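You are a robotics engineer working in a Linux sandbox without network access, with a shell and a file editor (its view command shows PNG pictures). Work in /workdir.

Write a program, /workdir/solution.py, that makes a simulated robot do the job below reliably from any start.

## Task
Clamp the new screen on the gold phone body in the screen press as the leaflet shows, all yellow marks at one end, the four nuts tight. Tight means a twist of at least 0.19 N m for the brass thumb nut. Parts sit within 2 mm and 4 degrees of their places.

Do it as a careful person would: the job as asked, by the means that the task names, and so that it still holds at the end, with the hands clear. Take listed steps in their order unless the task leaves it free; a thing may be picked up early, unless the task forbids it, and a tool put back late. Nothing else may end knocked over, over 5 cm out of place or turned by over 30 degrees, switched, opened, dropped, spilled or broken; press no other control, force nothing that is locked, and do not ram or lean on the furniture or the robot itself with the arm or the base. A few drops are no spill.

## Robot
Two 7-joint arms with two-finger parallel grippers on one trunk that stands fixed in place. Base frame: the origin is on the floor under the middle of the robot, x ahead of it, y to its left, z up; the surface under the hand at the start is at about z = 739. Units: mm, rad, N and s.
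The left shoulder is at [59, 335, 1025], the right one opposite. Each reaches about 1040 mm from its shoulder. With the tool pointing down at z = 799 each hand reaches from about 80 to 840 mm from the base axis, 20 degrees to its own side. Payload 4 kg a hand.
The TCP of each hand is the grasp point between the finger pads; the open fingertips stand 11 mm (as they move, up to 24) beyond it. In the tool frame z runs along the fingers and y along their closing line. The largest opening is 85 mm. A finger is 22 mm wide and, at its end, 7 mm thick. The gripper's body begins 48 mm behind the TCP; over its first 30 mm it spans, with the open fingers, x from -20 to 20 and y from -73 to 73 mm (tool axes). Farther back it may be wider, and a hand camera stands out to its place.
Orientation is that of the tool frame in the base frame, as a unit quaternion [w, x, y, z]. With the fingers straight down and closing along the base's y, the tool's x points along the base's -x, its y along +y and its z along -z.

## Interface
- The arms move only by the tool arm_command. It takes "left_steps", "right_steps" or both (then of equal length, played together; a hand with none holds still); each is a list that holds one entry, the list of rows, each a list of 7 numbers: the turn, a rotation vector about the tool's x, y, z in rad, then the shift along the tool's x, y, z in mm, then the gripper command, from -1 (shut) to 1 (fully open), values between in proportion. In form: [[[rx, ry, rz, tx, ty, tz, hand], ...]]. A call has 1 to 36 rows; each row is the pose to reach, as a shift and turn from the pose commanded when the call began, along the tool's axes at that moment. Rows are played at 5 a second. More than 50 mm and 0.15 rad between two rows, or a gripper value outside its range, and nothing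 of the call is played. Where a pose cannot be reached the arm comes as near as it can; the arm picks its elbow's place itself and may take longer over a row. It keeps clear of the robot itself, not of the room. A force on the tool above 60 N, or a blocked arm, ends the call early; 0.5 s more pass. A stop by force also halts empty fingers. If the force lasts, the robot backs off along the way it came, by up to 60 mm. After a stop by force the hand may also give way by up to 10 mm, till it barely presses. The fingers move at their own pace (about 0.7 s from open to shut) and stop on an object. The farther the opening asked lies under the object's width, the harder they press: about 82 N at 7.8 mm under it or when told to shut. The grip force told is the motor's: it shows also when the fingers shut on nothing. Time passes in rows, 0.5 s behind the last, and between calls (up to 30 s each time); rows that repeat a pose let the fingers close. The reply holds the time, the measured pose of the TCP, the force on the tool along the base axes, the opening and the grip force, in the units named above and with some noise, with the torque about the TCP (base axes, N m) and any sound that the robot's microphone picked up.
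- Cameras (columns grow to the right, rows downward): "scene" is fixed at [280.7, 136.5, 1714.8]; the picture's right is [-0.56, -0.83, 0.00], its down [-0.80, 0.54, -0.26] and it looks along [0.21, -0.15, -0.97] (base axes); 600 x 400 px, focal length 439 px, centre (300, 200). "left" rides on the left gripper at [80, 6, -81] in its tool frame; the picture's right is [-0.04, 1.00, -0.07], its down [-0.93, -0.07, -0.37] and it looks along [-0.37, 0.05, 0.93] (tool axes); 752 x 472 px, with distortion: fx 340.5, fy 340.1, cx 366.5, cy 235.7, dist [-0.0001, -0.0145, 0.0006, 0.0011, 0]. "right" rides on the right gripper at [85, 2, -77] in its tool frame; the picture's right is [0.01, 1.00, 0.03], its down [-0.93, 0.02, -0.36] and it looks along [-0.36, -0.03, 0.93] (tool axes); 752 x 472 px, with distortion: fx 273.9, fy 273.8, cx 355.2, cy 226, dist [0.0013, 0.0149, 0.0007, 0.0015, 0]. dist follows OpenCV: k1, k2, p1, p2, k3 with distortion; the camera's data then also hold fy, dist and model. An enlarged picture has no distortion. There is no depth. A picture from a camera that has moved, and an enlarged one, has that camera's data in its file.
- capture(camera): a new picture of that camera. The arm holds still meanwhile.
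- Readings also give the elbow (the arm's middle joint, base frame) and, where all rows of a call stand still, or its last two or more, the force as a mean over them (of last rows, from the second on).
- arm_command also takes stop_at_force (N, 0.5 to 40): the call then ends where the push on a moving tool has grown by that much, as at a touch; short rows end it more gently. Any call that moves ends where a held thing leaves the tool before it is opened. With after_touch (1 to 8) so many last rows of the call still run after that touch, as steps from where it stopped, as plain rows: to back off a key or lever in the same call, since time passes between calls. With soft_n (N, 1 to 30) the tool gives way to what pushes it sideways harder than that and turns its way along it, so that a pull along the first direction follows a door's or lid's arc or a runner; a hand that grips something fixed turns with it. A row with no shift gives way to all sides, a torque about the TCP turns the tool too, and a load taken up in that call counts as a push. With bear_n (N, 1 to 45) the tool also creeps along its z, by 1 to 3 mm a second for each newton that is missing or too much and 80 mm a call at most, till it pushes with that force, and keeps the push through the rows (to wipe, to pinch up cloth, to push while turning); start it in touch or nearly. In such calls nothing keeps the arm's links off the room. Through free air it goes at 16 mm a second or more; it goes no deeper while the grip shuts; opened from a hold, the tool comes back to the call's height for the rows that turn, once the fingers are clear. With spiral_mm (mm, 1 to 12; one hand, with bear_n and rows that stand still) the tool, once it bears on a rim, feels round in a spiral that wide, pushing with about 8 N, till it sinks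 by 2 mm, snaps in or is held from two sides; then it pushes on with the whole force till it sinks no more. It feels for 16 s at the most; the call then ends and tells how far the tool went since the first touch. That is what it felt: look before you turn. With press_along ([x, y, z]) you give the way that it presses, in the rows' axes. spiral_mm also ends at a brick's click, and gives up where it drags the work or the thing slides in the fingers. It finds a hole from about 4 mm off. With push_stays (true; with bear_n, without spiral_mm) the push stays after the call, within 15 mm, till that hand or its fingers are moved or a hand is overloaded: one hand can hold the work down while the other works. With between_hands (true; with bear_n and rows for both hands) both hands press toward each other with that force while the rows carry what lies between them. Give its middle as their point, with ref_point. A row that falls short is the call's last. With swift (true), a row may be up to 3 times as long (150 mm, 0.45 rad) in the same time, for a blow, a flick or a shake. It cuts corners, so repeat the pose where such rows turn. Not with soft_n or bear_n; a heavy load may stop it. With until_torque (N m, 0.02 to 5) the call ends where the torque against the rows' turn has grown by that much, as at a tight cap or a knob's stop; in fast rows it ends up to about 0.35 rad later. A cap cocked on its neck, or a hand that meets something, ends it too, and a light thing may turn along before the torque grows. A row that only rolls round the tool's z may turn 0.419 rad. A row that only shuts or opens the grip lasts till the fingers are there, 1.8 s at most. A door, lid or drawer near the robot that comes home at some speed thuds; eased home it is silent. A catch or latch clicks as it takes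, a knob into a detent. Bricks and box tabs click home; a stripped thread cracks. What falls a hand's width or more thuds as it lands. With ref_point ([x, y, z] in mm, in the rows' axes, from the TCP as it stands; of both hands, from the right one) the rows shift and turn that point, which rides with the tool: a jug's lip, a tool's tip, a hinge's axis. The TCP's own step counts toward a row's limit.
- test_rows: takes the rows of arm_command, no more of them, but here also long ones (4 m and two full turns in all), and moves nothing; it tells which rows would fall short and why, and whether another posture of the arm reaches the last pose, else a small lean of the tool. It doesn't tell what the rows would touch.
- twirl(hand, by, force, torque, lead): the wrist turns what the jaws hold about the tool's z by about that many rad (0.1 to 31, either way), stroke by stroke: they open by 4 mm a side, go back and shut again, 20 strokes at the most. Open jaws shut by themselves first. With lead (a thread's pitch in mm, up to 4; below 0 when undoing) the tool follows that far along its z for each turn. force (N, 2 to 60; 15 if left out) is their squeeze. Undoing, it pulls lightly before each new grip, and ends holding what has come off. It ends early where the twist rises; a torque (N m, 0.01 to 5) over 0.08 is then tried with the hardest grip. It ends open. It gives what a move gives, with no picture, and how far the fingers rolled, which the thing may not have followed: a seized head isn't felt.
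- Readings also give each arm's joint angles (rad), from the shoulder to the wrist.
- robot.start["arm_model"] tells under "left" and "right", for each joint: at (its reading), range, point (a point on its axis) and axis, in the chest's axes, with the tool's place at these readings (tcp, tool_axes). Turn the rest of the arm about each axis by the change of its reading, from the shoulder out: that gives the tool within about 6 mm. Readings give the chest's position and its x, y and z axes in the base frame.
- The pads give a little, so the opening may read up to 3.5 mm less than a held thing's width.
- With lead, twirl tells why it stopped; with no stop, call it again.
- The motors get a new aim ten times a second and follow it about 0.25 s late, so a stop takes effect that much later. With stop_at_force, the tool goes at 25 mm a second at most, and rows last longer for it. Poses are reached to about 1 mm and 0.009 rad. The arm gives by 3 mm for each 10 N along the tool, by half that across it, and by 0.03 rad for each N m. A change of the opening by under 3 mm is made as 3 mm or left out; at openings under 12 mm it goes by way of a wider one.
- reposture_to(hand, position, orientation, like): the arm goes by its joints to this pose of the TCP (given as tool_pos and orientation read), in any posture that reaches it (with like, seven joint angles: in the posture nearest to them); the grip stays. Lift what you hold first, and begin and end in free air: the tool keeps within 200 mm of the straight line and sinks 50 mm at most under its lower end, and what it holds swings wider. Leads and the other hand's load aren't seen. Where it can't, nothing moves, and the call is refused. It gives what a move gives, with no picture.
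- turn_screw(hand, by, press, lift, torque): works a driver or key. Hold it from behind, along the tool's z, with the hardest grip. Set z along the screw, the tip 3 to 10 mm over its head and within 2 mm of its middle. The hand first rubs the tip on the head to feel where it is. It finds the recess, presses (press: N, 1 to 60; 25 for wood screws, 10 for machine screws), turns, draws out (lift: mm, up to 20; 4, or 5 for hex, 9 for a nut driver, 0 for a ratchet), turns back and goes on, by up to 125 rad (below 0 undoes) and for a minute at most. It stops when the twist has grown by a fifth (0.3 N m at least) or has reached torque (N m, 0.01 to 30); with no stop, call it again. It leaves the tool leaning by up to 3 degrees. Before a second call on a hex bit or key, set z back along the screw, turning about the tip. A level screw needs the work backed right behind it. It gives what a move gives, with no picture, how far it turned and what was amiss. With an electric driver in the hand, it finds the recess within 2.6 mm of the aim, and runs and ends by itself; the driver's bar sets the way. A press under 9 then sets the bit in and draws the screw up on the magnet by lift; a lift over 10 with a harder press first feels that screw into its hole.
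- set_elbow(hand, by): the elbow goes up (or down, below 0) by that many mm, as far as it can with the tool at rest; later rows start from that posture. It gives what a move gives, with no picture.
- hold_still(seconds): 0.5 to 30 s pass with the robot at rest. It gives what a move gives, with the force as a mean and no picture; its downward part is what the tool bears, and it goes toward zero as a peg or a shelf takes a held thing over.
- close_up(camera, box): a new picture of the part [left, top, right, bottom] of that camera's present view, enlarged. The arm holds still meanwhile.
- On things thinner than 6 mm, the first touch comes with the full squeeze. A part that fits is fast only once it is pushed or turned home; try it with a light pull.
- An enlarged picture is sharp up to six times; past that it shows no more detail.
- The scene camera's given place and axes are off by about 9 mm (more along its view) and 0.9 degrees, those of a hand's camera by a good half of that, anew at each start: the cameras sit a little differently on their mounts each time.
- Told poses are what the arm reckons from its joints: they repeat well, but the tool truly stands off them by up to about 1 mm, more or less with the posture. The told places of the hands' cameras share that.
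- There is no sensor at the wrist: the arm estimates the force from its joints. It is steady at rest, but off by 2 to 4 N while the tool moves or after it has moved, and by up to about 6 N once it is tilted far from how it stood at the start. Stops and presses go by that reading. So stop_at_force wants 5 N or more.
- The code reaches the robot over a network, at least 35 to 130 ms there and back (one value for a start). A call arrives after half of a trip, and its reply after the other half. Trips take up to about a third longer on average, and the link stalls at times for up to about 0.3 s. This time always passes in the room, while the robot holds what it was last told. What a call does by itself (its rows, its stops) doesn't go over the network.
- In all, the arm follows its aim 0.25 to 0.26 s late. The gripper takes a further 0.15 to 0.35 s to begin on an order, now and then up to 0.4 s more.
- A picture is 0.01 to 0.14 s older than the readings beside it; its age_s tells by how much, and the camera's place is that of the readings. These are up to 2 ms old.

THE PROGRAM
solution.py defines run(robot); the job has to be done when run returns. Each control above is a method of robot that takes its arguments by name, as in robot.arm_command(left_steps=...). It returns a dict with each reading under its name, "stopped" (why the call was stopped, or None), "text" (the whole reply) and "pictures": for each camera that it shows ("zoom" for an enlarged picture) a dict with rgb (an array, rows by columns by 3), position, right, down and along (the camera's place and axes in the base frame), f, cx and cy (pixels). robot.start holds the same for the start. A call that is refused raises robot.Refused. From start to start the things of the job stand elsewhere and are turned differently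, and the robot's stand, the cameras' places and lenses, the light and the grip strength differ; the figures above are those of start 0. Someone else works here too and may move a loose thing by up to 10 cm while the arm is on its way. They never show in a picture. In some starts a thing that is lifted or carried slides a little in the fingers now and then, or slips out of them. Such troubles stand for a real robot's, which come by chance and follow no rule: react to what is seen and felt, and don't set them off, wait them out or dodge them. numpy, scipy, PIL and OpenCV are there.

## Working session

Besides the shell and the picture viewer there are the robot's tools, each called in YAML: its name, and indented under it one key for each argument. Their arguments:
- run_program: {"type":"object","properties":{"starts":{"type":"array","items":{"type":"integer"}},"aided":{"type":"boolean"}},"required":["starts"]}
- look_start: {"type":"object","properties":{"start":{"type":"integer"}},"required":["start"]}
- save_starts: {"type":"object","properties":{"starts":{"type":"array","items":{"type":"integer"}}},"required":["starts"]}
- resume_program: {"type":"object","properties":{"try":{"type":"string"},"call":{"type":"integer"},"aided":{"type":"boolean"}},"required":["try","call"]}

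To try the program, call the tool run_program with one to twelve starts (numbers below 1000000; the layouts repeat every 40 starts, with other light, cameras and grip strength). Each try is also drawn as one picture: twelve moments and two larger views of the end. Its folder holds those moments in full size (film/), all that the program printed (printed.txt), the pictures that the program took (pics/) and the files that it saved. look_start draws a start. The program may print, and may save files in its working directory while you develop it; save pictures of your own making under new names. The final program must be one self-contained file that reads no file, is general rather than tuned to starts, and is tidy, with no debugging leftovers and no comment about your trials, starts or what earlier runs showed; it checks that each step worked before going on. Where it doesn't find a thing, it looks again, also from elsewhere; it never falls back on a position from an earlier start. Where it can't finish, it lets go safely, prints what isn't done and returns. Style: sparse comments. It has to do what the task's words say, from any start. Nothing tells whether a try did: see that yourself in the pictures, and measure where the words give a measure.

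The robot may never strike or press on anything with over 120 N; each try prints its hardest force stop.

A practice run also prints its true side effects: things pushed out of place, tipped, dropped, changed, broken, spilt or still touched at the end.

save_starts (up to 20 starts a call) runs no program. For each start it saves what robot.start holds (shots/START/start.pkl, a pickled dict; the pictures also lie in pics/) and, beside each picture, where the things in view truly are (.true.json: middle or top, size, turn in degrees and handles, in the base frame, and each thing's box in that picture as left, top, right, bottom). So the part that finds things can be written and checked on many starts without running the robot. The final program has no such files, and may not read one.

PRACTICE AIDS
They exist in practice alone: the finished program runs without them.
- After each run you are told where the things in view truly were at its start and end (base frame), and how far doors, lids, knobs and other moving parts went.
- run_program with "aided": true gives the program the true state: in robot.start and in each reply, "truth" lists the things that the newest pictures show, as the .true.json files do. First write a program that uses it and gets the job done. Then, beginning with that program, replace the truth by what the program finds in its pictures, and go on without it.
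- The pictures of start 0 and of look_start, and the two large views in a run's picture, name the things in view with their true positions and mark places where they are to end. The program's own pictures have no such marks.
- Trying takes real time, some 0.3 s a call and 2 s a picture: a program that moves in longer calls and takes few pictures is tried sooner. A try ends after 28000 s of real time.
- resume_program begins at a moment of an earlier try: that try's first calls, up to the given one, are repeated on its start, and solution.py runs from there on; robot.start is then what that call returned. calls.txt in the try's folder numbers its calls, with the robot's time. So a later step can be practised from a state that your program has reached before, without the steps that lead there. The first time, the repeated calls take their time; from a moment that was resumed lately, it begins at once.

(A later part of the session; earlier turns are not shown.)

```bash
cd /workdir && cat dev/p5.py
```

```text
# ---------------------------------------------------------------- planning

# Ways to hold a part: x, y and yaw of the pinch, width, depth of the fingertips, cost.
SHIFTS = (0, -7, 7, -20, 20, -35, 35)
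PINCHES = dict(
    mould=[*((x, 0, 0, 13.9, 12, abs(x) / 15) for x in (0, -11, 11)),
           *((0, y, 90, 75.8, 12, 2) for y in (2, 8, 16)),
           *((x, y, 90, 8.3, 12, 4) for x in (-33.75, 33.75) for y in (20, 23, 26))],
    body=[(x, 0, 0, 58, depth, abs(x) / 7 + 7 - depth) for x in SHIFTS for depth in (7, 5)],
    screen=[(x, 0, 0, 58, depth, abs(x) / 7 + 2 * (4 - depth)) for x in SHIFTS for depth in (4, 2.6)],
    foam=[(x, 0, 0, 56.8, 5, abs(x) / 5) for x in SHIFTS],
    plate=[(x, 0, 0, 56.8, depth, abs(x) / 7 + 7 - depth) for x in SHIFTS for depth in (7, 5)],
    bar=[(x, 0, 0, 20, 5.8, abs(x) / 10) for x in SHIFTS],
    nut=[(0, 0, yaw, 25, depth, 11.5 - depth) for depth in (11.5, 7) for yaw in range(0, 180, 30)])
TILTS = (0, -7, 7, -14, 14, -21, 21, -28, 28)
LEANS = (0, -2.5, 2.5, -5, 5, -8, 8)
TIPS = [(0, tilt, 0) for tilt in (0, -25, 25, -55, 55, -80, 80)] + [(lean, 0, 0) for lean in (-20, 20, -40, 40)]
Grasp = namedtuple("Grasp", "pinch pose width opening")
Leg = namedtuple("Leg", "hand part grasp place aside")


def pinch_pose(pinch, scale, flip=0, tilt=0, lean=0):
    """The tool in the part's frame; it tilts about the closing line and leans across it."""
    x, y, yaw, width, depth, _ = pinch
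    sines = np.abs(np.sin(np.radians((tilt, lean))))
    tips = scale * np.array([x, y, -depth - width / 2 * sines[1]]) + (0, 0, PAD * sines[0])
    return (level(*tips, yaw + flip) @ frame(turn=(lean, 0, 0)) @ pointing_down(0, tilt)
            @ frame((0, 0, -fingertip(width * scale))))


def rough_pinches(points):
    """Cost, tool pose and width of pinches that close along y round the points."""
    shifts = (0, -15, 15) if points[:, 0].max() > 45 else (0,)
    for shift, depth, tilt in itertools.product(shifts, (22, 11), (-42, -28, -14, 0, 14, 22, 29, 35)):
        near = points[np.abs(points[:, 0] - shift) < PAD + 2]
        (_, left, bottom), (_, right, top) = near.min(0), near.max(0)
        width, corner = right - left, np.clip(tilt / 6, -5, 5)
        height = max(bottom + 1.5, top - depth) + (PAD - abs(corner)) * abs(np.sin(np.radians(tilt)))
        if width < WIDEST - 2.5:
            pose = (level(shift, left + width / 2, height) @ pointing_down(0, tilt)
                    @ frame((-corner, 0, -fingertip(width))))
            yield abs(shift) / 10 + abs(tilt) / 20 + (22 - depth) / 8, pose, width


def crowding(obstacles, pose, opening):
    points = apply(pose, hand_points(opening))
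    near = obstacles[beyond_faces(obstacles, points[::8]).max(1).min(1) < 30]
    gap = clearance(near, points) if len(near) else 30
    return max(0, 4 - gap) if gap > 0.7 else np.inf


def strain_at(bench, hand, pose):
    sideways = apply(pose, [(0, 0, 0), (0, 0, -WRIST)])[:, 1] - bench.press[1, 3]
    if min(hand.sign * sideways) < -150 or not hand.reaches(pose):
        return np.inf
    return max(hand.strain(pose), hand.strain(bench.lifted(pose, 5)))


class Planner:
    """Chooses the legs that bring a part to one seat."""

    def __init__(self, bench, seat):
        self.bench, self.kind = bench, seat.kind
        self.places = [level(*bench.scale * np.array(seat[1:4]), seat.yaw + turn)
                       for turn in range(0, 360, PERIOD[seat.kind])]
        self.failures, self.detours = Counter(), 0

    def ways_to_seat(self, part):
        """Triples of cost, grasp and places, the cheapest first."""
        def cost(pinch, flip, tilt, lean, spare):
            tilting = abs(tilt) / 7 * (1.5 if tilt > 0 else 1) * (2 if part.shape.height < 6 else 1)
            leaning = abs(lean) * (2 if part.kind in ("mould", "foam", "nut") else 0.8)
            return pinch[5] + 2 * self.failures[pinch] + tilting + leaning + (11 - spare) * 0.4

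        scale = self.bench.scale
        ways = itertools.product(PINCHES[part.kind], (0, 180), TILTS, LEANS, (11, 6))
        for *way, spare in sorted(ways, key=lambda way: cost(*way)):
            pinch, width = way[0], way[0][3] * scale
            if width + spare < WIDEST + 2:
                grasp = Grasp(pinch, pinch_pose(pinch, scale, *way[1:]), width, min(int(width + spare), WIDEST))
                yield cost(*way, spare), grasp, self.places

    def ways_aside(self, part):
        places = self.bench.free_places(part, np.eye(4))
        return ((cost, grasp, places) for cost, grasp, _ in self.ways_to_seat(part))

    def ways_to_tip(self, part):
        """Ways that tip a fallen part toward upright as they lay it aside."""
        points, ways = part.outline(), []
        x, y = part.pose[:2, int(abs(part.pose[2, 0]) > 0.8)]
        for yaw in range(0, 360, 30 if part.kind == "nut" and slant(part.pose) > 160 else 90):
            axes = level(*(points.min(0) + points.max(0)) / 2, np.degrees(np.arctan2(y, x)) + yaw)
            lying, local = inv(axes) @ part.pose, apply(inv(axes), points)
            for tip in (frame(turn=turn) for turn in TIPS):
                places, heights = self.bench.free_places(part, tip @ lying), apply(tip, local)[:, 2]
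                for index, (cost, pose, width) in enumerate(rough_pinches(local)):
                    grasp = Grasp((yaw, index), inv(lying) @ pose, width, min(int(width + 10), WIDEST))
                    cost += slant(tip @ lying) / 5 + np.ptp(heights) / 4 + 2 * self.failures[grasp.pinch]
                    if apply(tip @ pose, hand_points(int(width + 7)))[:, 2].min() > heights.min():
                        ways.append((cost, grasp, places))
        return sorted(ways, key=lambda way: way[0])

    def easiest(self, parts, ways):
        """The least effort with which one of the parts goes one of its ways, and that leg."""
        bench, least, best = self.bench, np.inf, None
        for part, hand in itertools.product(parts, bench.hands):
            before, after = bench.obstacles(), bench.obstacles([part])
            for cost, grasp, places in ways(part):
                if cost >= least:
                    break
                start = part.pose @ grasp.pose
                roll = hand.posture(start)[2]
                cost += 0.7 * hand.parked + strain_at(bench, hand, start) + abs(roll - hand.roll) / 300
                if cost < least:
                    cost += crowding(before, start, grasp.opening)
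                for place in places if cost < least else ():
                    end = bench.press @ place @ grasp.pose
                    effort = (cost + strain_at(bench, hand, end) + norm((end - start)[:2, 3]) / 100
                              + abs(hand.posture(end)[2] - roll) / 150)
                    if effort < least:
                        effort += crowding(after, end, int(grasp.width + 7))
                    if effort < least and all(map(hand.reaches, hand.route(*map(bench.lifted, (start, end))))):
                        least, best = effort, Leg(hand, part, grasp, place, places is not self.places)
        log(1, "plan", self.kind, ways.__name__, "%.1f" % least, *([best.hand.side, "w %.0f/%d" % best.grasp[2:4], best.grasp.pose[:3, 3], *["tilt %.0f lean %.0f roll %.0f |" % (*np.degrees(np.arcsin((p @ best.grasp.pose)[2, :2])), best.hand.posture(p @ best.grasp.pose)[2]) for p in (best.part.pose, bench.press @ best.place)], bench.where(bench.press @ best.place)] if best else []))  # DEV
        return least, best

    def next_leg(self):
        bench = self.bench
        if not bench.loose(self.kind):
            bench.survey()
        parts = list(filter(bench.on_press, bench.loose(self.kind))) or bench.loose(self.kind)
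        if not parts:
            raise GiveUp(f"no {self.kind} was found")
        upright = [part for part in parts if slant(part.pose) < 45]
        effort, leg = self.easiest(upright, self.ways_to_seat)
        if effort > 16 + 10 * self.detours:
            detour, first = self.easiest(upright, self.ways_aside)
            if detour + 6 < effort:
                self.detours += 1
                return first
        leg = leg or self.easiest(parts, self.ways_to_tip)[1]
        if not leg:
            raise GiveUp(f"the {self.kind} cannot be reached")
        return leg


ARC_STEP = 7.5


def turning_arc(hand, axis, grasp_pose):
    """The longest row of reachable tool poses that turns a nut clockwise."""
    poses = [axis @ level(0, 0, 0, -yaw) @ grasp_pose for yaw in np.arange(0, 720, ARC_STEP)]
    arcs = [list(arc) for easy, arc in itertools.groupby(poses, hand.reaches) if easy]
    return max(arcs, key=len, default=[])


def nearest_index(arc, pose):
    if len(arc) < 8:
        raise Retry("the hand cannot turn it there")
    return int(np.argmin([norm(turn_of(inv(pose) @ each)) for each in arc]))


# --------------------------------------------------------------------- job

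BUNCHED = 22
NUT_WIDTH, NUT_TRAVEL = 25, 4.7
TIGHT = 0.3
NUDGES = ((0, 0), (0, 0), (0.8, 0), (-0.8, 0), (0, 0.8), (0, -0.8))


class Job:
    def __init__(self, robot):
        self.mishaps = (Retry, robot.Refused)
        self.bench = Bench(robot)
        self.least_support = 0

    def work(self):
        bench = self.bench
        bench.find_press()
        for hand in bench.hands[::-1]:
            bench.calibrate(hand)
            bench.search(-190 * hand.sign, 20, (4,))
        bench.survey()
        for seat in SEATS:
            self.fill(seat)

    def fill(self, seat):
        """Gets a part into the seat, and looks for it anew whenever it ends elsewhere."""
        planner = Planner(self.bench, seat)
        for attempt in range(14):
            self.least_support = max(0.55, 0.72 - 0.06 * attempt)
            leg = planner.next_leg()
            try:
                view = self.approach(leg)
                if not leg.aside:
                    self.fit(leg, view, seat.entry * self.bench.scale, planner.failures)
                    leg.part.seat = seat
                    return
                self.pick(leg, planner.failures)
                self.lay_down(leg.hand, leg.place)
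            except self.mishaps as trouble:
                print(f"Trying the {seat.kind} again: {trouble}")
                log(0, "RETRY", seat.kind, trouble)  # DEV
                self.free(leg.hand)
            self.bench.find_again(leg.part)
        raise GiveUp(f"the {seat.kind} could not be fitted")

    def fit(self, leg, view, entry, failures):
        hand, is_nut = leg.hand, leg.part.kind == "nut"
        travel = NUT_TRAVEL * self.bench.scale * is_nut
        if not self.sits(leg, view, travel):
            self.pick(leg, failures)
            if is_nut:
                self.start_thread(hand, raised(leg.place, travel), entry)
            else:
                self.set_down(hand, leg.place, entry)
                self.release(hand)
        if is_nut:
            self.run_down(hand, leg.part, (hand.press @ leg.place)[2, 3])
        if not self.sits(leg, self.locate(hand, leg.part, 2, FINE)):
            raise Retry("it does not sit in its place")

    def locate(self, hand, part, lean, reaches):
        """Measures a part that lies under the hand."""
        bench = self.bench
        points = part.surroundings(14)
        view = hand.look(np.r_[points, bench.landmarks()] if bench.on_press(part) else points)
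        others = bench.solids([part])
        guesses = [part.pose @ frame((x, 0, 0)) for x in (0, -6, 6)]
        pose, support = best_fit(view, part.shape, guesses, (5, 5, 1.5, lean, lean, 5), others, reaches)
        share = colour_share(view, part.shape, pose, others)
        log(1, "locate", part.kind, bench.where(pose), "%.2f c%.2f" % (support, share), (inv(part.pose) @ pose)[:3, 3], turn_of(inv(part.pose) @ pose), truth(Part(part.kind, part.shape, pose)))  # DEV
        if support < self.least_support or share < 0.3:
            raise Retry("it is not where it was")
        part.pose = pose
        return view

    def sits(self, leg, view, proud=0):
        if not self.bench.on_press(leg.part):
            return False
        error = inv(self.bench.press_in(view) @ leg.place) @ leg.part.pose
        log(0, "placed", leg.part.kind, "off", error[:3, 3], turn_of(error))  # DEV
        proud += 5 * (leg.part.kind == "nut" and _S.get("quick", False))  # DEV
        straight = slant(error) < 8 if leg.part.kind == "nut" else max(abs(heading(error)), slant(error)) < 3
        return straight and norm(error[:2, 3]) < 1.8 and -2.5 < error[2, 3] < 2.5 + proud

    def approach(self, leg):
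        expected = leg.part.pose @ leg.grasp.pose
        leg.hand.grip = leg.grasp.opening
        self.bench.travel(leg.hand, self.bench.lifted(expected))
        view = self.locate(leg.hand, leg.part, 0.4, NEAR)
        change = inv(expected) @ leg.part.pose @ leg.grasp.pose
        if norm(change[:3, 3]) > 6 or norm(turn_of(change)) > 6:
            raise Retry("it lies differently")
        return view

    def pick(self, leg, failures):
        hand, part, grasp = leg[:3]
        goal = part.pose @ grasp.pose
        short = goal @ frame((0, 0, -12))
        failures[grasp.pinch] += 1
        if hand.feel([raised(short, 25), short, goal], 5, 9) and hand.pose[2, 3] > goal[2, 3] + 1.5:
            raise Retry("the fingers met something")
        hand.hold = self.bunch_up(leg) if part.kind == "foam" else self.pinch(leg)
        hand.part, hand.grasp = part, grasp
        if hand.feel([raised(hand.aim, 15)], 5, 20):
            self.check_hold(hand)
            self.release(hand)
            raise Retry("it is stuck")
        failures[grasp.pinch] -= 1

    def pinch(self, leg):
        hand, part, grasp = leg[:3]
        hand.set_grip(grasp.width - (5.5 if part.kind == "nut" else 4.5))
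        if leg.aside and not hand.pinches():
            hand.set_grip(0)
        log(1, "gripped", part.kind, "%.1f" % grasp.width, hand.opening, hand.force, hand.pose[:3, 3] - (part.pose @ grasp.pose)[:3, 3])  # DEV
        if not hand.pinches() or hand.opening > grasp.width + 2.5 + 5 * leg.aside:
            hand.set_grip(grasp.opening)
            raise Retry("the fingers did not get hold")
        return inv(grasp.pose)

    def bunch_up(self, leg):
        """The foam is too limp for a pinch, so the fingertips skim its bed and gather it."""
        bench, (hand, part, grasp) = self.bench, leg[:3]
        narrow, grazing = BUNCHED * bench.scale, 50 * bench.scale
        if bench.on_press(part):
            hand.follow([raised(hand.aim, fingertip(grazing) - fingertip(grasp.width))])
        else:
            hand.feel([raised(hand.aim, -20)], 1.5, 6)
            hand.follow([raised(hand.aim, fingertip(grazing) - fingertip(grasp.opening))])
        for _ in range(4):
            hand.set_grip(grazing)
            if not hand.pinches():
                break
            hand.set_grip(grasp.opening)
            hand.follow([raised(hand.aim, 1.2)])
        else:
            raise Retry("something hard lies between the fingers")
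        for opening in np.linspace(grazing, narrow, 3)[1:]:
            hand.set_grip(opening)
        log(1, "bunched", hand.opening, hand.force, truth(part))  # DEV
        return inv(grasp.pose @ frame((0, 0, fingertip(grasp.width) - fingertip(narrow) - 1.5)))

    def check_hold(self, hand):
        hand.part.pose = hand.pose @ hand.hold
        if hand.part.kind != "foam" and not hand.pinches():
            hand.part = None
            raise Retry("it slipped out of the fingers")

    def carry(self, hand, pose):
        """Takes the held part over the pose, clear of everything."""
        outline = apply(hand.hold, hand.part.shape.edges[:, :3])
        droop = 25 * (hand.part.kind == "foam")
        try:
            for goal in (hand.aim, pose @ inv(hand.hold)):
                hand.move(self.bench.lifted(goal, max(droop, -min(outline @ goal[2, :3]) - 35)))
        finally:
            self.check_hold(hand)

    def sight(self, hand, landmarks=()):
        """Measures how the part lies in the fingers."""
        self.check_hold(hand)
        part = hand.part
        view = hand.look([*part.surroundings(12), *landmarks])
        others = self.bench.solids([part])
        if part.kind == "foam":
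            share = colour_share(view, part.shape, part.pose, others)
            log(1, "sight foam c%.2f" % share, truth(part))  # DEV
            if share < 0.3:
                hand.part = None
                raise Retry("it slipped out of the fingers")
            return view
        closing = np.abs(hand.hold[1, :3]) > 0.7
        slack = np.r_[np.where(closing, 0.5, 2), np.where(closing, 5, 2)]
        guesses = [hand.pose @ frame((x, 0, 0), (0, turn, 0)) @ hand.hold
                   for x, turn in itertools.product((0, -6, 6), (0, -8, 8))]
        pose, support = best_fit(view, part.shape, guesses, slack, others)
        log(1, "sight", part.kind, "%.2f c%.2f" % (support, colour_share(view, part.shape, pose, others)), (inv(part.pose) @ pose)[:3, 3], turn_of(inv(part.pose) @ pose), truth(Part(part.kind, part.shape, pose)))  # DEV
        if support < self.least_support - 0.05:
            raise Retry("it lies askew in the fingers")
        part.pose, hand.hold = pose, hand.mount @ inv(view.told) @ pose
        return view

    def lower(self, hand, pose, entry):
        """Feels the held part down to the pose and tells whether it got there."""
        goal = pose @ inv(hand.hold)
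        overrun = 0 if hand.part.kind == "foam" else 3
        way = [raised(goal, entry + 2), raised(goal, -overrun)]
        for _ in range(3):
            hand.feel(way, 2, 8)
            self.check_hold(hand)
            height = hand.pose[2, 3] - goal[2, 3]
            log(1, "down", hand.part.kind, hand.pose[:3, 3] - goal[:3, 3], hand.force)  # DEV
            if height < np.clip(entry / 3, 1.7, 3.5):
                return True
            way = [raised(hand.aim, -height - overrun)]
        return False

    def set_down(self, hand, place, entry):
        """Lowers the held part until it rests at a place in the press."""
        bench = self.bench
        self.carry(hand, hand.press @ place)
        target = bench.press_in(self.sight(hand, bench.landmarks())) @ place
        for x, y in NUDGES:
            hand.feel([raised(target @ inv(hand.hold), entry + 4)], 5, 10)
            self.sight(hand)
            if self.lower(hand, target @ frame((x, y, 0)), entry):
                hand.part.pose = target
                return
        raise Retry("it does not go in")

    def lay_down(self, hand, place):
        target = self.bench.press @ place
        self.carry(hand, target)
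        hand.feel([raised(target @ inv(hand.hold), 12)], 5, 10)
        self.lower(hand, target, 9)
        self.release(hand, 26)

    def release(self, hand, back=10):
        if hand.part.kind == "foam":
            for opening in np.linspace(hand.grip, hand.grasp.width, 4)[1:]:
                hand.set_grip(opening)
        hand.set_grip(hand.opening + 7.5)
        hand.part = None
        self.withdraw(hand, back)

    def withdraw(self, hand, back=10):
        if self.bench.lifted(hand.aim)[2, 3] > hand.aim[2, 3] + 4:
            steps = [hand.aim @ frame((0, 0, -way)) for way in np.linspace(0, back, 1 + back // 8)[1:]]
            hand.follow([*steps, *hand.route(steps[-1], self.bench.lifted(steps[-1]))])

    def free(self, hand):
        """Lays down what the hand still holds, and lifts it clear."""
        def effort(place):
            pose = bench.press @ place @ inv(hand.hold)
            return (strain_at(bench, hand, pose) + abs(hand.posture(pose)[2] - hand.roll) / 90
                    + norm((pose - hand.pose)[:3, 3]) / 100)

        bench = self.bench
        if hand.part:
            attitude = np.eye(4) if slant(hand.hold) > 135 else frame(turn=turn_of(hand.pose @ hand.hold))
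            for place in sorted(bench.free_places(hand.part, attitude), key=effort)[:9:4]:
                try:
                    self.lay_down(hand, place)
                except self.mishaps as trouble:
                    print(f"While laying a part down: {trouble}")
                if not hand.part:
                    break
            else:
                raise GiveUp(f"the {hand.part.kind} cannot be laid down")
        self.withdraw(hand)

    def start_thread(self, hand, place, entry):
        """Sets the held nut on the tip of its stud and gives it half a turn."""
        nut = hand.part
        arc = turning_arc(hand, hand.press @ place, inv(hand.hold))
        start = arc[max(0, min(nearest_index(arc, hand.aim), len(arc) - 26))]
        self.set_down(hand, inv(hand.press) @ start @ hand.hold, entry)
        axis = nut.pose
        arc = turning_arc(hand, axis, inv(axis) @ raised(hand.aim, -1.5))
        at = nearest_index(arc, hand.aim)
        hand.follow([*hand.route(hand.aim, arc[at]), *arc[at + 1:at + 26]], until_torque=TIGHT)
        self.check_hold(hand)
        hand.part, nut.pose = None, axis
        hand.set_grip(hand.opening + 9)

    def run_down(self, hand, nut, seated):
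        """Turns the nut stroke by stroke until it is tight, with its top at about that height."""
        axis, scale = level(*nut.pose[:3, 3]), self.bench.scale
        width, travel = NUT_WIDTH * scale, max(0, axis[2, 3] - seated)
        arcs = [turning_arc(hand, axis, pinch_pose(PINCHES["nut"][0], scale, 0, tilt))
                for tilt in (0, -12, -20, -27)]
        arc = max(arcs, key=lambda arc: len(arc) + (slant(arc[0]) / 4 if arc else 0))
        at, turned = nearest_index(arc, hand.aim), 120
        stride = 3 if slant(arc[0]) > 179 else 1
        log(1, "arc", len(arc) * ARC_STEP, 180 - slant(arc[0]))  # DEV
        hand.move(arc[at])
        for _ in range(45):
            stroke = [raised(pose, -min(turned / 360, travel)) for pose in arc]
            hand.follow(stroke[:at + 1:stride][::-1])
            hand.set_grip(width - 7)
            if not hand.pinches():
                hand.set_grip(width + 8)
                raise Retry("it came off the stud")
            resisted = hand.follow(stroke[stride::stride], until_torque=TIGHT)
            at = nearest_index(arc, hand.aim)
            turned += at * ARC_STEP
            log(1, "stroke", at * ARC_STEP, turned, (resisted or "")[:60], hand.opening, hand.force, hand.torque, truth(nut))  # DEV
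            twists = self.pull_up(hand, axis) if resisted and at < len(arc) - 4 else []
            hand.set_grip(width + 8)
            if twists:  # DEV
                log(0, "twist", turned, np.array(twists), hand.torque[2], truth(nut))  # DEV
            if _S.get("quick"):  # DEV
                twists, travel = [9], 1  # DEV
            if twists and np.mean(twists[-2:]) - hand.torque[2] > TIGHT:
                nut.pose = raised(axis, -travel)
                self.withdraw(hand)
                return
            if turned > 3000:
                break
            at = nearest_index(arc, hand.aim)
            if resisted:
                hand.move(stroke[at])
        raise Retry("it does not get tight")

    def pull_up(self, hand, axis):
        """Turns on in small steps with the hardest grip, and returns the twists felt."""
        hand.set_grip(0)
        twists = []
        while len(twists) < 5 and (len(twists) < 2 or np.mean(twists[-2:]) < TIGHT + 0.15):
            hand.follow([axis @ level(0, 0, 0, -yaw) @ inv(axis) @ hand.aim for yaw in (3, 6)])
            twists.append(hand.torque[2])
        return twists


def run(robot):
    job = Job(robot)
    try:
        job.work()
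    except (GiveUp, *job.mishaps) as reason:
        filled = [part.seat for part in job.bench.parts]
        left = ", ".join(seat.kind for seat in SEATS if seat not in filled)
        print(f"Not done, as {reason}. Still to fit: {left}.")
    for hand in job.bench.hands:
        try:
            job.free(hand)
            job.bench.park(hand)
        except (GiveUp, *job.mishaps) as reason:
            print(f"The {hand.side} hand is not clear, as {reason}.")
```

```bash
cd /workdir && cat dev/dev.py dev/quick.py dev/drops.py build.py dev/lg.sh dev/ed.py; cat dev/rp.py; ls runs; nproc
```

```text
import pickle as _pickle, time as _time, traceback as _tb
np.set_printoptions(precision=2, suppress=True, linewidth=200)
_S = dict(time=0, call=0, truth=[], lines=[], replies=[], quiet=False)
_NAMES = dict(plate='black pressure plate', bar='blue clamp bar', nut='brass thumb nut', body='gold phone body', mould='green mould end', screen='new white screen', foam='orange foam pad')


def log(level_, *words):
    text = "%4d %6.1f " % (_S["call"], _S["time"]) + " ".join("%.2f" % w if isinstance(w, float) else str(w) for w in words)
    _S["lines"].append("%d|%s" % (level_, text))
    if level_ <= _S.get("level", -1):
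        print(text)


def extra(d):
    return [l[:150] for l in d['text'].split('\n') if l and not l.startswith(('left_', 'right_', 'chest', 'time')) and 'allow a turn' not in l] or ""


def truth(part):
    ts = [t for t in _S["truth"] if t["name"] == _NAMES[part.kind]]
    if not ts:
        return ""
    mid = apply(part.pose, (0, 8.6 * part.shape.height / 19.9, -0.4 * part.shape.height) if part.kind == "mould" else (0, 0, -part.shape.height / 2))
    t = min(ts, key=lambda t: norm(t["centre"] - mid))
    return "T%s yaw %s/%.0f tilt %s" % (np.round(mid - t["centre"], 1), t["yaw"], heading(part.pose), t.get("tilt"))


class _Recorder:
    def __init__(self, robot):
        self._r, self.start, self.Refused = robot, robot.start, robot.Refused
        self._keep("start", {}, robot.start)

    def _keep(self, name, k, d):
        _S["time"] = d.get("time", _S["time"])
        if d.get("truth"):
            _S["truth"] = d["truth"]
        d = dict(d)
        d["pictures"] = {c: {a: b for a, b in p.items() if a != "rgb"} for c, p in d.get("pictures", {}).items()}
        _S["replies"].append((name, k, d))

    def __getattr__(self, name):
        def call(**k):
            _S["call"] += 1
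            d = getattr(self._r, name)(**k)
            self._keep(name, k, d)
            return d
        return call


_run = run


def run(robot):
    t0, c0 = _time.time(), _time.process_time()
    try:
        _run(_Recorder(robot))
    except Exception:
        log(-1, _tb.format_exc()[-900:])
    log(-1, "end: real %.0f cpu %.0f retries %d" % (_time.time() - t0, _time.process_time() - c0, sum("RETRY" in l for l in _S["lines"])))
    open("log.txt", "w").write("\n".join(_S["lines"]) + "\n")
    _pickle.dump(_S["replies"], open("replies.pkl", "wb"))
_S["quick"]=True

_fill, _carry = Job.fill, Job.carry
def _fill2(self, seat):
    _S.setdefault("rng", np.random.default_rng(int(self.bench.scale * 1e4) + _S.get("seed", 0)))
    _S["drop"] = seat.kind in _S.get("kinds", SHAPES)
    try:
        _fill(self, seat)
        log(-1, "seated", seat.kind)
    except GiveUp as e:
        log(-1, "GIVEUP", e)
        for h in self.bench.hands: self.free(h)
        while self.bench.missing()[seat.kind]:
            self.bench.parts.append(Part(seat.kind, self.bench.shapes[seat.kind], level(0, 0, 0))); self.bench.parts[-1].seat = seat
def _carry2(self, hand, pose):
    if not _S.pop("drop", False):
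        return _carry(self, hand, pose)
    rng, b = _S["rng"], self.bench
    hand.move(b.lifted(hand.aim, 10))
    k = 1 if hand.part.kind in ("mould", "nut", "bar") else 0.3
    for _ in range(200):
        share = rng.uniform(0, 1)
        g = frame(share * ((pose @ inv(hand.hold))[:3, 3] - hand.aim[:3, 3]) * (1, 1, 0)) @ hand.aim @ frame(turn=(k * rng.uniform(-35, 35), k * rng.uniform(-30, 45), rng.uniform(-30, 30)))
        g = b.lifted(g, 15)
        if strain_at(b, hand, g) < 2: break
    else:
        g = hand.aim
    hand.move(g)
    hand.set_grip(min(WIDEST, hand.grasp.width + 25))
    hand.part.pose = hand.pose @ hand.hold
    log(0, "DROP", hand.part.kind, b.where(hand.part.pose))
    hand.part = None
    raise Retry("dropped on purpose")
Job.fill, Job.carry = _fill2, _carry2
import sys
src=''.join(open(f'/workdir/dev/p{i}.py').read().rstrip('\n')+'\n\n\n' for i in (1,2,3,4,5)).rstrip('\n')+'\n'
if 'final' in sys.argv:
    import re
    src=''.join(l for l in src.splitlines(True) if not l.rstrip().endswith('# DEV'))
    src=re.sub(r'\n{4,}','\n\n\n',src)
else:
    src+=open('/workdir/dev/dev.py').read()
    for f in sys.argv[1:]: src+=open(f).read()
open('/workdir/solution.py','w').write(src)
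compile(src,'solution.py','exec')
print(len(src.splitlines()),'lines')
#!/bin/bash
# lg.sh run pattern
grep -hE "$2" /workdir/runs/$1*/log.txt | sed -E 's/^[0-9-]+\| *//; s/ +/ /g; s/\[ /[/g; s/ \]/]/g' | cut -c1-${3:-190}
def sub(f,*pairs):
    s=open(f).read()
    for a,b in pairs:
        assert s.count(a)==1,(f,a,s.count(a))
        s=s.replace(a,b)
    open(f,'w').write(s)
def between(f,a,b,new):
    s=open(f).read();i=s.index(a);j=s.index(b,i) if b else len(s)
    open(f,'w').write(s[:i]+new+s[j:])
import pickle,glob,os,numpy as np
from PIL import Image
def load(run):
    d=sorted(glob.glob(f'/workdir/runs/{run}*'))[0]
    R=pickle.load(open(d+'/replies.pkl','rb'))
    files=sorted([f for f in glob.glob(d+'/pics/*.png') if not os.path.basename(f).startswith('000_')],key=lambda f:int(os.path.basename(f).split('_')[0]))
    shots=[i for i,r in enumerate(R) if i and r[2]['pictures']]
    return d,R,dict(zip(shots,files[-len(shots):]))
def picture(run,call):
    d,R,F=load(run);p=dict(list(R[call][2]['pictures'].values())[0]);p['rgb']=np.array(Image.open(F[call]).convert('RGB'));return p
if __name__=='__main__':
    import sys
    sys.path.insert(0,'/workdir/dev')
    from show import mont
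    d,R,F=load(sys.argv[1]);cs=[int(a) for a in sys.argv[3:]]
    mont([np.array(Image.open(F[c]).convert('RGB')) for c in cs],int(sys.argv[2]),'/tmp/m.png',sc=min(1,2/int(sys.argv[2])))

class Done(BaseException): pass
class Replay:
    class Refused(Exception): pass
    def __init__(s,run,upto=10**9):
        s.d,s.R,s.F=load(run);s.i=0;s.upto=min(upto,len(s.R)-1)
        s.start=s.R[0][2]
        for c,p in s.start['pictures'].items(): p['rgb']=np.array(Image.open(f'{s.d}/pics/000_{c}.png').convert('RGB'))
    def __getattr__(s,name):
        def call(**k):
            s.i+=1
            if s.i>s.upto: raise Done
            n,_,d=s.R[s.i]
            if n!=name: print('replay diverges at',s.i,n,name);raise Done
            for p in d['pictures'].values(): p['rgb']=np.array(Image.open(s.F[s.i]).convert('RGB'))
            return d
        return call
def replay(run,upto=10**9,src=None,level=-2):
    r=Replay(run,upto);G={'__name__':'sol'}
    exec(open(src or r.d+'/solution.py').read(),G);G['_S']['level']=level
    fits=[];f0=G['fit_pose']
    def fp(views,shape,guess,slack,*a,**k):
        o=f0(views,shape,guess,slack,*a,**k);fits.append(dict(call=r.i,views=views,shape=shape,guess=guess,slack=slack,rest=a,out=o,truth=G['_S']['truth']));return o
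    G['fit_pose']=fp
    job=G['Job'](G['_Recorder'](r))
    try: job.work()
    except Done: pass
    except G['GiveUp'] as e: print('giveup',e)
    G['fit_pose']=f0
    return G,job,fits
def overlay(G,view,shape,pose,others=None,up=1,crop=False):
    import cv2
    im=cv2.resize(np.clip(view.rgb*1.2,0,255).astype(np.uint8),None,fx=up,fy=up)
    M=G['inv'](view.pose)@pose;e=shape.seen_from(G['inv'](M)[:3,3])
    hid=G['blocked'](np.r_[view.fingers,G['NOTHING'] if others is None else others],G['apply'](pose,e[:,:3]),view.pose[:3,3],-0.4)
    px=(view.pixels(G['apply'](M,e[~hid,:3]))+.5)*up-.5
    for p in px: cv2.circle(im,tuple(int(v) for v in np.round(p*8)),10,(255,0,255),-1,cv2.LINE_AA,3)
    if crop and len(px):
        a=np.maximum(px.min(0)-30,0).astype(int);b=(px.max(0)+30).astype(int);im=im[a[1]:b[1],a[0]:b[0]]
    return im
002_start0
003_start0
004_start0
005_start0
006_start0
007_start0
008_start0
009_start0
010_start0
011_start0
012_start0
013_start1
013_start3
014_start1
014_start17
014_start19
014_start2
015_start10
015_start4
2
```

```bash
cd /workdir && cat dev/ds.py dev/dsl.py dev/t2.py; ls runs/*/ | head -50; ls /tmp/ds | head
```

```text
# ds.py run... : caches the part fits of these runs (views, guesses, obstacles) for offline tuning
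import sys;sys.path.insert(0,'/workdir/dev')
from rp import *
os.makedirs('/tmp/ds',exist_ok=True)
for run in sys.argv[1:]:
    G,job,fits=replay(run)
    d,R,F=load(run)
    kinds={len(s.edges):k for k,s in job.bench.shapes.items()}
    out=[]
    for c in sorted({f['call'] for f in fits}):
        fs=[f for f in fits if f['call']==c and len(f['shape'].rods)<4 and len(f['views'])==1 and len(f['rest'])>1]
        if not fs: continue
        f=fs[0];r=max(fs,key=lambda f:f['out'].support)
        if r['out'].support<=f['out'].support+0.08: r=f
        kind=[k for k,s in job.bench.shapes.items() if len(s.edges)==len(f['shape'].edges) and abs(s.height/f['shape'].height-1)<.03][0]
        v=f['views'][0]
        out.append(dict(call=c,kind=kind,file=F[c],pic={k:w for k,w in list(R[c][2]['pictures'].values())[0].items() if k!='rgb'},fix=v.hand.camera_fix,white=getattr(v.hand,'white',None),fingers=v.fingers,
                        guess=f['guess'],slack=np.array(f['slack']),reaches=f['rest'][0],others=f['rest'][1],pose=r['out'].pose,support=r['out'].support,truth=f['truth'],scale=job.bench.scale,press=v.hand.press))
    pickle.dump(out,open(f'/tmp/ds/{run}.pkl','wb'));print(run,len(out))
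import sys,glob,pickle,os,types
sys.path.insert(0,'/workdir');sys.path.insert(0,'/workdir/dev')
import numpy as np
from PIL import Image
import solution as S
from solution import *
def items(kind=None):
    for f in sorted(glob.glob('/tmp/ds/*.pkl')):
        for d in pickle.load(open(f,'rb')):
            if kind and d['kind']!=kind: continue
            h=types.SimpleNamespace(camera_fix=d['fix'],white=d['white'],solids=lambda d=d:d['fingers'])
            d['view']=View(dict(d['pic'],rgb=np.array(Image.open(d['file']).convert('RGB'))),h);d['run']=os.path.basename(f)[:-4]
            d['mode']='sight' if d['slack'][0]<4 else 'seat' if d['reaches'][0]<2 else 'locate'
            yield d
def table(D,make):
    o={}
    for d in D:
        fit=fit_pose([d['view']],make(d['scale']),d['pose'],d['slack'],FINE,d['others']);d['fit']=fit
        o.setdefault(d['mode'],[]).append((fit.support,slant(fit.pose)))
    return ' '.join('%s n%d sup %.2f/%.2f sl %.1f'%(m,len(v),*np.percentile(np.array(v)[:,0],(15,50)),np.median(np.array(v)[:,1])) for m,v in sorted(o.items()))
def marks(view,shape,pose,others,reach=0.8,crop=True):
    im=np.clip(view.rgb*1.3,0,255).astype(np.uint8).copy()
    r=match_edges(view,shape,pose,reach,others)
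    local=r[:,3:7]@pose;miss=(local[:,:3]*r[:,:3]).sum(1)+local[:,3]
    px=view.pixels(apply(inv(view.pose)@pose,r[:,:3]))
    for p,m,w,s in zip(px,miss,r[:,7],r[:,8]):
        c=(255,0,0) if w<=.5 else (255,255,0) if abs(m)>=max(.45*reach,.8*s) else (0,255,0)
        cv2.circle(im,tuple(int(v) for v in np.round(p*8)),12,c,-1,cv2.LINE_AA,3)
    if crop and len(px):
        a=np.maximum(px.min(0)-25,0).astype(int);b=(px.max(0)+25).astype(int);im=im[a[1]:b[1],a[0]:b[0]]
    return im
from show import mont
# planner on the true layouts
import sys,json,pickle,time
sys.path.insert(0,'/workdir')
from solution import *
import solution as S
nm={v:k for k,v in S._NAMES.items()}
class R: Refused=KeyError
for s in map(int,sys.argv[1:] or range(20)):
    r=R();r.start=pickle.load(open(f'/workdir/shots/{s}/start.pkl','rb'))
    T={(t['name'],tuple(t['centre'])):t for c in('scene','left','right') for t in json.load(open(f'/workdir/shots/{s}/pics/000_{c}.true.json'))['things']}.values()
    job=Job(r);b=job.bench;t0=time.time();b.find_press();t1=time.time()
    P=[t for t in T if t['name']=='screen press']
    if P:
        P=P[0];sc=P['size'][0]/184;PP=level(*P['centre'][:2],P['foot_top_z'][0]+13*sc,P['yaw'])
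        e=(b.press-PP)[:3,3].round();b.press=PP;b.resize(sc)
    print(s,b.press[:3,3].round(),'sc %.2f'%b.scale,e,'%.1fs'%(t1-t0),end=' | ')
    for h in b.hands:
        print(sum(b.viewpoint(h,apply(b.press,(0,0,10)),*st) is not None for st in ((300, 40, -15), (175, 45, 12), (175, 110, -12), (175, 175, -38), (185, 240, -5),(250, 300, -30))),
          sum(b.viewpoint(h,apply(b.press,(-h.sign*x,20,0)),310,ro,-10) is not None for x in(145,235) for ro in (45,310)),end=' ')
    for t in T:
        k=nm.get(t['name'])
        if not k: continue
        sh=b.shapes[k];p=level(*t['centre'],t['yaw']+(90 if k=='bar' else 0))
        if k=='mould': p=level(*t['centre'],t['yaw']+MY)@frame((0,-8.6*b.scale,7.9*b.scale)) if (MY:=-90) else 0
        else: p=raised(p,sh.height/2)
        b.parts.append(Part(k,sh,p))
    for seat in SEATS:
        parts=[p for p in b.parts if p.kind==seat.kind and not p.seat]
        if not parts: print('?',end=' ');continue
        t0=time.time();pl=Planner(b,seat);e,leg=pl.easiest(parts,pl.ways_to_seat)
        o=''
        if e>16:
            d,f=pl.easiest(parts,pl.ways_aside);o='R%.0f'%d
            leg=leg or f
        if leg is None: print(seat.kind,'NONE',end=' ');continue
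        if seat.kind=='nut': o+='a%d'%(7.5*max(len(turning_arc(leg.hand,b.press@pl.places[0],pinch_pose(PINCHES['nut'][0],b.scale,0,t))) for t in(0,-12,-20,-27)))
        print('%s%s:%.0f/t%.0f,%.0f%s%s'%(seat.kind[:2],leg.hand.side[0].upper(),e,*np.degrees(np.arcsin(leg.grasp.pose[2,:2]))+.01,'w%.0f'%leg.grasp.width if seat.kind=='mould' else '',o),end=' ')
        leg.part.seat=seat;leg.part.pose=b.press@pl.places[0]
    print('%.1fs'%(time.time()-t1))
runs/002_start0/:
calls.txt
film
film.png
pics
printed.txt
solution.py

runs/003_start0/:
calls.txt
film
film.png
pics
printed.txt
shots.pkl
solution.py

runs/004_start0/:
calls.txt
film
film.png
pics
printed.txt
solution.py

runs/005_start0/:
calls.txt
film
film.png
pics
printed.txt
shots.pkl
solution.py

runs/006_start0/:
calls.txt
film
film.png
pics
printed.txt
solution.py

runs/007_start0/:
calls.txt
film
film.png
log.txt
pics
printed.txt
replies.pkl
013_start3.pkl
014_start1.pkl
014_start17.pkl
014_start19.pkl
014_start2.pkl
```

```bash
cd /workdir && dev/lg.sh 015_start4 'RETRY|GIVEUP|seated|DROP' 150 | head -70; echo; dev/lg.sh 015_start10 'RETRY|GIVEUP|seated|DROP' 150 | head -70
```

```text
58 101.2 DROP mould (-66.6 64.8 106.0 y9.3 s27.2)
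58 101.2 RETRY mould dropped on purpose
78 166.1 seated mould
86 182.4 DROP mould (23.3 31.7 109.5 y-0.6 s19.3)
86 182.4 RETRY mould dropped on purpose
106 246.0 seated mould
115 262.8 DROP body (-142.9 -26.4 94.7 y-179.5 s11.1)
115 262.8 RETRY body dropped on purpose
136 307.8 seated body
144 322.1 DROP screen (-127.6 44.8 90.6 y170.6 s7.8)
144 322.1 RETRY screen dropped on purpose
166 367.4 seated screen
179 396.1 DROP foam (141.8 -13.6 86.9 y-6.1 s11.0)
179 396.1 RETRY foam dropped on purpose
206 459.5 seated foam
214 473.6 DROP plate (50.4 18.1 91.9 y38.0 s6.7)
214 473.6 RETRY plate dropped on purpose
234 514.4 seated plate
242 530.2 DROP bar (236.8 37.2 106.4 y100.2 s39.9)
242 530.2 RETRY bar dropped on purpose
264 576.5 seated bar
268 587.3 RETRY bar the fingers met something
277 612.6 RETRY bar it lies differently
286 637.0 RETRY bar it lies differently
295 661.3 RETRY bar it lies differently
304 685.3 RETRY bar it lies differently
313 709.2 RETRY bar it lies differently
322 733.4 RETRY bar it lies differently
331 756.9 RETRY bar it lies differently
340 779.6 RETRY bar it lies differently
349 803.3 RETRY bar it lies differently
398 898.0 DROP bar (174.3 -110.6 87.4 y95.8 s67.3)
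398 898.0 RETRY bar dropped on purpose
436 979.3 seated bar
444 994.5 DROP nut (92.3 56.5 98.8 y-19.2 s17.7)
444 994.5 RETRY nut dropped on purpose
452 1015.7 RETRY nut it lies differently
479 1072.2 RETRY nut it does not sit in its place
494 1104.3 seated nut
503 1122.2 DROP nut (-176.7 -39.5 98.0 y29.9 s16.0)
503 1122.2 RETRY nut dropped on purpose
530 1175.5 RETRY nut it does not sit in its place
546 1207.8 RETRY nut it does not sit in its place
573 1257.9 RETRY nut it does not sit in its place
600 1308.1 RETRY nut it does not sit in its place
624 1347.7 RETRY nut it came off the stud
652 1401.9 RETRY nut it came off the stud
764 1613.6 RETRY nut it does not go in
818 1711.5 RETRY nut it came off the stud
841 1757.2 RETRY nut it slipped out of the fingers
871 1810.6 RETRY nut it slipped out of the fingers
903 1866.9 RETRY nut it lies differently
925 1911.8 RETRY nut it slipped out of the fingers
953 1964.4 RETRY nut it came off the stud
960 1974.5 GIVEUP the nut could not be fitted
968 1987.6 DROP nut (14.5 -21.0 90.0 y-26.2 s10.4)
968 1987.6 RETRY nut dropped on purpose
991 2034.0 RETRY nut it slipped out of the fingers
1020 2093.5 RETRY nut it came off the stud
1047 2147.6 RETRY nut it slipped out of the fingers
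1074 2207.1 RETRY nut it is stuck
1087 2237.2 RETRY nut it is stuck
1100 2259.1 RETRY nut it is stuck
1113 2278.9 RETRY nut it is stuck
1132 2316.4 RETRY nut it slipped out of the fingers
1167 2386.8 RETRY nut it came off the stud
1208 2473.0 RETRY nut it came off the stud
1238 2535.3 RETRY nut it came off the stud
1268 2595.8 RETRY nut it came off the stud
1325 2689.6 RETRY nut it does not go in

42 72.1 DROP mould (-59.5 102.8 102.8 y173.6 s26.8)
42 72.1 RETRY mould dropped on purpose
63 114.5 seated mould
72 134.6 DROP mould (65.8 16.2 115.0 y-13.5 s43.1)
72 134.6 RETRY mould dropped on purpose
85 186.2 RETRY mould it slipped out of the fingers
105 226.9 seated mould
113 241.3 DROP body (59.2 21.8 89.4 y173.2 s3.5)
113 241.3 RETRY body dropped on purpose
139 310.0 RETRY body it is not where it was
160 343.1 seated body
166 356.1 RETRY screen the fingers did not get hold
181 379.9 DROP screen (-70.9 19.4 87.7 y-38.4 s5.9)
181 379.9 RETRY screen dropped on purpose
201 416.5 seated screen
204 423.1 RETRY foam it is not where it was
222 458.3 DROP foam (76.3 -7.9 79.3 y-4.2 s1.5)
222 458.3 RETRY foam dropped on purpose
248 516.4 RETRY foam it does not sit in its place
274 567.7 seated foam
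283 584.4 DROP plate (-129.5 -25.4 88.4 y2.2 s3.8)
283 584.4 RETRY plate dropped on purpose
327 668.8 RETRY plate it does not go in
377 766.8 RETRY plate it does not go in
404 812.1 seated plate
412 827.8 DROP bar (119.3 16.2 102.7 y102.9 s39.1)
412 827.8 RETRY bar dropped on purpose
458 909.0 RETRY bar it does not go in
509 1014.7 RETRY bar it does not go in
561 1099.9 RETRY bar it does not go in
613 1206.2 RETRY bar it does not go in
665 1288.3 RETRY bar it does not go in
717 1397.5 RETRY bar it does not go in
769 1479.2 RETRY bar it does not go in
820 1587.5 RETRY bar it does not go in
872 1668.0 RETRY bar it does not go in
924 1777.1 RETRY bar it does not go in
976 1858.2 RETRY bar it does not go in
1028 1967.9 RETRY bar it does not go in
1080 2049.2 RETRY bar it does not go in
1094 2077.8 GIVEUP the bar could not be fitted
1102 2119.8 DROP bar (9.6 -125.0 99.1 y30.3 s26.6)
1102 2119.8 RETRY bar dropped on purpose
1146 2207.3 RETRY bar it does not go in
1196 2309.6 RETRY bar it does not go in
1246 2411.4 RETRY bar it does not go in
1296 2517.5 RETRY bar it does not go in
1347 2599.6 RETRY bar it does not go in
1397 2681.1 RETRY bar it does not go in
1447 2787.6 RETRY bar it does not go in
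1497 2868.4 RETRY bar it does not go in
1547 2973.1 RETRY bar it does not go in
1597 3078.6 RETRY bar it does not go in
1647 3182.3 RETRY bar it does not go in
1697 3287.9 RETRY bar it does not go in
1747 3391.8 RETRY bar it does not go in
1759 3415.8 GIVEUP the bar could not be fitted
1767 3459.7 DROP nut (32.3 47.3 100.1 y-22.3 s17.8)
1767 3459.7 RETRY nut dropped on purpose
1781 3493.1 RETRY nut it slipped out of the fingers
1875 3684.8 RETRY nut it came off the stud
2039 4005.7 RETRY nut it came off the stud
2178 4278.7 RETRY nut it came off the stud
2192 4313.6 RETRY nut it slipped out of the fingers
2223 4395.1 RETRY nut the fingers did not get hold
2237 4434.8 RETRY nut the fingers did not get hold
2280 4529.2 RETRY nut it came off the stud
2307 4592.1 GIVEUP the nut could not be fitted
2313 4611.3 RETRY nut the fingers did not get hold
2330 4665.0 DROP nut (190.1 -139.7 83.6 y-30.2 s147.2)
```

```bash
cd /workdir && dev/lg.sh 014_start19 'press |placed' 150 | head -70; cat runs/014_start19/printed.txt | head -20
```

```text
43 80.8 press 0.90 [-0.24 0.02 0.24] [-0.04 0.01 0.01]
49 89.2 press 0.92 [-0.26 0.12 -0.01] [-0.04 0.01 0.]
49 89.2 placed mould off [-0.03 0.35 -0.47] [0.07 -0.34 0.02]
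57 102.1 press 0.87 [0.37 -0.61 -0.12] [-0. -0. 0.]
63 110.9 press 0.92 [0.57 -0.61 0.05] [-0.01 0.02 0.06]
63 110.9 placed mould off [0.23 -0.11 -0.64] [0.33 0.01 0.12]
72 128.7 press 0.82 [0. 0.05 0.16] [-0. -0.01 0.06]
78 138.2 press 0.86 [0.13 0.09 -0.17] [-0. 0. -0.01]
78 138.2 placed body off [-0.19 1.14 0.62] [-0.01 0.2 -0.02]
87 154.5 press 0.94 [0.1 -0.2 -0.16] [-0. 0.01 0.03]
111 190.9 press 0.94 [0.05 -0.12 -0.01] [-0. 0. 0.03]
111 190.9 placed screen off [-1.06 0.29 0.52] [0.11 0.15 0.08]
125 223.1 press 0.79 [0.17 0.21 0.31] [0. -0. 0.01]
134 235.2 press 0.96 [0.04 0.19 0.03] [0. -0.01 0.01]
134 235.2 placed foam off [0.69 0.86 0.95] [0.22 -1.45 -0.02]
143 251.2 press 0.98 [0.12 -0.13 -0.09] [0. 0. 0.]
149 258.8 press 0.94 [0.19 0.07 -0.19] [-0. 0. 0.05]
149 258.8 placed plate off [-0.21 -0.42 0.9] [0.01 0.2 0.08]
157 272.3 press 0.98 [-0.15 0.2 0.15] [-0.01 -0. 0.08]
206 354.1 press 0.91 [0.01 0.48 0.01] [-0.01 -0. 0.04]
212 362.3 press 0.99 [0.08 0.47 -0.06] [-0.02 -0. 0.02]
212 362.3 placed bar off [-0.07 -0.17 0.05] [-0.2 -0.21 -0.11]
221 378.3 press 0.78 [0.4 0.46 0.14] [0. 0.04 -0.05]
227 385.9 press 0.62 [-0.11 0.18 0.33] [0. 0.03 0.11]
227 385.9 placed bar off [0.56 -0.71 -0.13] [-0.29 -0.33 -0.15]
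236 402.8 press 0.85 [0.4 0.18 -0.04] [-0.01 -0.01 0.02]
249 431.7 press 0.92 [0.6 0.21 -0.08] [0.01 -0.02 0.15]
249 431.7 placed nut off [-0.31 0.3 3.22] [0.59 0.21 22.42]
258 450.0 press 0.85 [-0.04 0.66 0.06] [-0. -0. 0.15]
271 478.6 press 0.00 [-0. 0. 0.] [-0. 0. -0.]
271 478.6 placed nut off [0.75 1.14 3.75] [0.1 0.21 60.2]
292 515.0 press 0.75 [0.29 1.52 -0.02] [-0.01 0.01 0.15]
305 545.3 press 0.95 [0.21 1.24 0.07] [-0. 0.01 0.06]
305 545.3 placed nut off [-0.22 0.07 3.34] [-0.01 -0.63 157.58]
337 597.7 press 1.00 [-0.06 1.57 0.19] [-0. 0.01 0.12]
357 639.5 press 0.00 [-0. 0. 0.] [-0. 0. -0.]
357 639.5 placed nut off [1.05 0.76 0.31] [0.12 0.12 159.08]
Trying the bar again: it does not go in
Trying the nut again: the fingers did not get hold
Trying the nut again: it is not where it was
Trying the nut again: it slipped out of the fingers
Trying the nut again: it slipped out of the fingers
 358  643.0 end: real 1439 cpu 23 retries 5
```

```bash
cd /workdir && grep -E '^[0-9-]+\| +(16[0-9]|17[0-9]) ' runs/015_start10/log.txt | sed -E 's/^[0-9-]+\| *//; s/ +/ /g' | grep -v 'cand\|try' | cut -c1-200; python dev/rp.py 015_start10 2 162 175
```

```text
160 343.1 locate body (-0.9 1.1 11.9 y0.5 s0.3) 1.00 c1.00 [-0.62 0.62 -0.07] [-0.24 -0.26 0.15] T[-0.1 0.3 -0.4] yaw -87.0/-87 tilt 0
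160 343.1 press 0.94 [ 0.49 -0.16 -0.83] [-0. -0.02 0.01]
160 343.1 placed body off [-0.71 0.56 0.12] [-0.23 -0.27 0.22]
160 343.1 seated body
160 343.1 plan screen ways_to_seat 4.2 left w 57/68 [-0. 0. 15.71] tilt 0 lean -0 roll 273 | tilt 0 lean 0 roll 304 | (-0.0 0.0 15.4 y0.0 s0.0)
161 346.6 move right 14 err [-0.4 -0.36 -0.66] [-0.31 0.08 -0.1 ] F [ 0.7 -1.5 -0.4] open 64.4 T 0.03 roll 107/110 
162 349.6 move left 12 err [0.96 0.13 0.1 ] [ 0.04 0.41 -0.17] F [-0.4 0.7 0.5] open 68.4 T 0.00 roll 259/274 
163 349.6 locate screen (-180.1 55.7 -3.4 y-14.6 s0.2) 1.00 c1.00 [-0.23 -0.2 0.35] [-0.17 0.01 -0.03] T[-0.7 -0. 0.2] yaw -102.0/-102 tilt 0
164 353.6 move left 17 err [-0.14 0.38 -0.24] [-0.04 -0.26 -0.2 ] F [-0.2 0.1 0.9] open 68.4 T 0.08 roll 257/273 
165 355.0 move left 1 err [ 1.2 -0.14 3.33] [-0.44 -0.22 -0.14] F [-1.5 0. 3.8] open 53.6 T 0.00 roll 257/273 
165 355.0 gripped screen 57.3 53.6 [-1.5 0. 3.8] [ 1.16 -0.02 3.26]
166 356.1 move left 1 err [ 0.14 0.41 -0.87] [ 0.11 -0.12 -0.1 ] F [-0.7 -0.6 0.2] open 68.4 T -0.07 roll 257/273 
166 356.1 RETRY screen the fingers did not get hold
167 357.7 move left 5 err [0.28 0.27 0.25] [ 0.07 -0.08 -0.07] F [-0.8 -0.5 -0.3] open 68.4 T -0.03 roll 258/273 
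168 360.2 move left 10 err [-0.22 0.2 -0.72] [ 0.1 -0.01 0.25] F [-0.6 1.1 -1.3] open 85.3 T -0.09 roll 308/320 
170 362.6 move left 9 err [-0.18 -0.06 0.49] [-0.42 0.1 -0.17] F [-1.4 -0.7 -0.4] open 85.3 T -0.01 roll 276/294 
172 366.1 move left 14 err [-0.37 -0.19 -0.16] [ 0.27 -0.18 0.15] F [-1.1 1.1 1. ] open 85.3 T 0.00 roll 216/224 
173 366.1 inspect screen (-180.1 55.7 -3.4 y-14.6 s0.2) 3 0.95 (-178.3 62.1 -3.9 y-13.9 s0.5) T[-0.3 0.4 -0.2] yaw -101.0/-101 tilt 0
173 366.1 plan screen ways_to_seat 4.6 left w 57/68 [-6.91 0. 15.71] tilt -0 lean -0 roll 273 | tilt 0 lean 0 roll 304 | (-0.0 0.0 15.4 y0.0 s0.0)
174 368.8 move left 10 err [-0.14 -0.37 0.07] [-0.34 -0.24 0.35] F [-1.2 -1.1 0.7] open 68.4 T -0.04 roll 258/273 
175 368.8 locate screen (-178.6 61.9 -3.2 y-13.9 s0.4) 0.99 c1.00 [-0.22 -0.27 0.68] [ 0.01 0.23 -0.02] T[-0.5 0.7 0.4] yaw -101.0/-101 tilt 0
176 372.8 move left 17 err [-0.51 -0.39 -0.62] [ 0.11 -0.11 -0.09] F [ 0.4 -0.5 1.4] open 68.4 T -0.12 roll 257/273 
177 374.2 move left 1 err [ 0.24 0.43 -0.04] [-0.05 0.26 -0.06] F [-0.8 -0.5 0.8] open 57.1 T -0.12 roll 257/274 
177 374.2 gripped screen 57.3 57.1 [-0.8 -0.5 0.8] [ 0.09 0.31 -0.22]
178 375.3 move left 3 err [-0.13 0.3 0.37] [-0.04 0.18 -0.04] F [-1.2 -0.2 -0.5] open 57.1 T -0.06 roll 258/274 
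179 376.9 move left 5 err [ 0.11 -0.09 0.1 ] [-0.02 0.13 -0.1 ] F [-1.3 -0.5 -1.1] open 57.1 T -0.18 roll 259/274 Traceback (most recent call last):
  File "/workdir/dev/rp.py", line 16, in <module>
    mont([np.array(Image.open(F[c]).convert('RGB')) for c in cs],int(sys.argv[2]),'/tmp/m.png',sc=min(1,2/int(sys.argv[2])))
                              ~^^^
KeyError: 162
```

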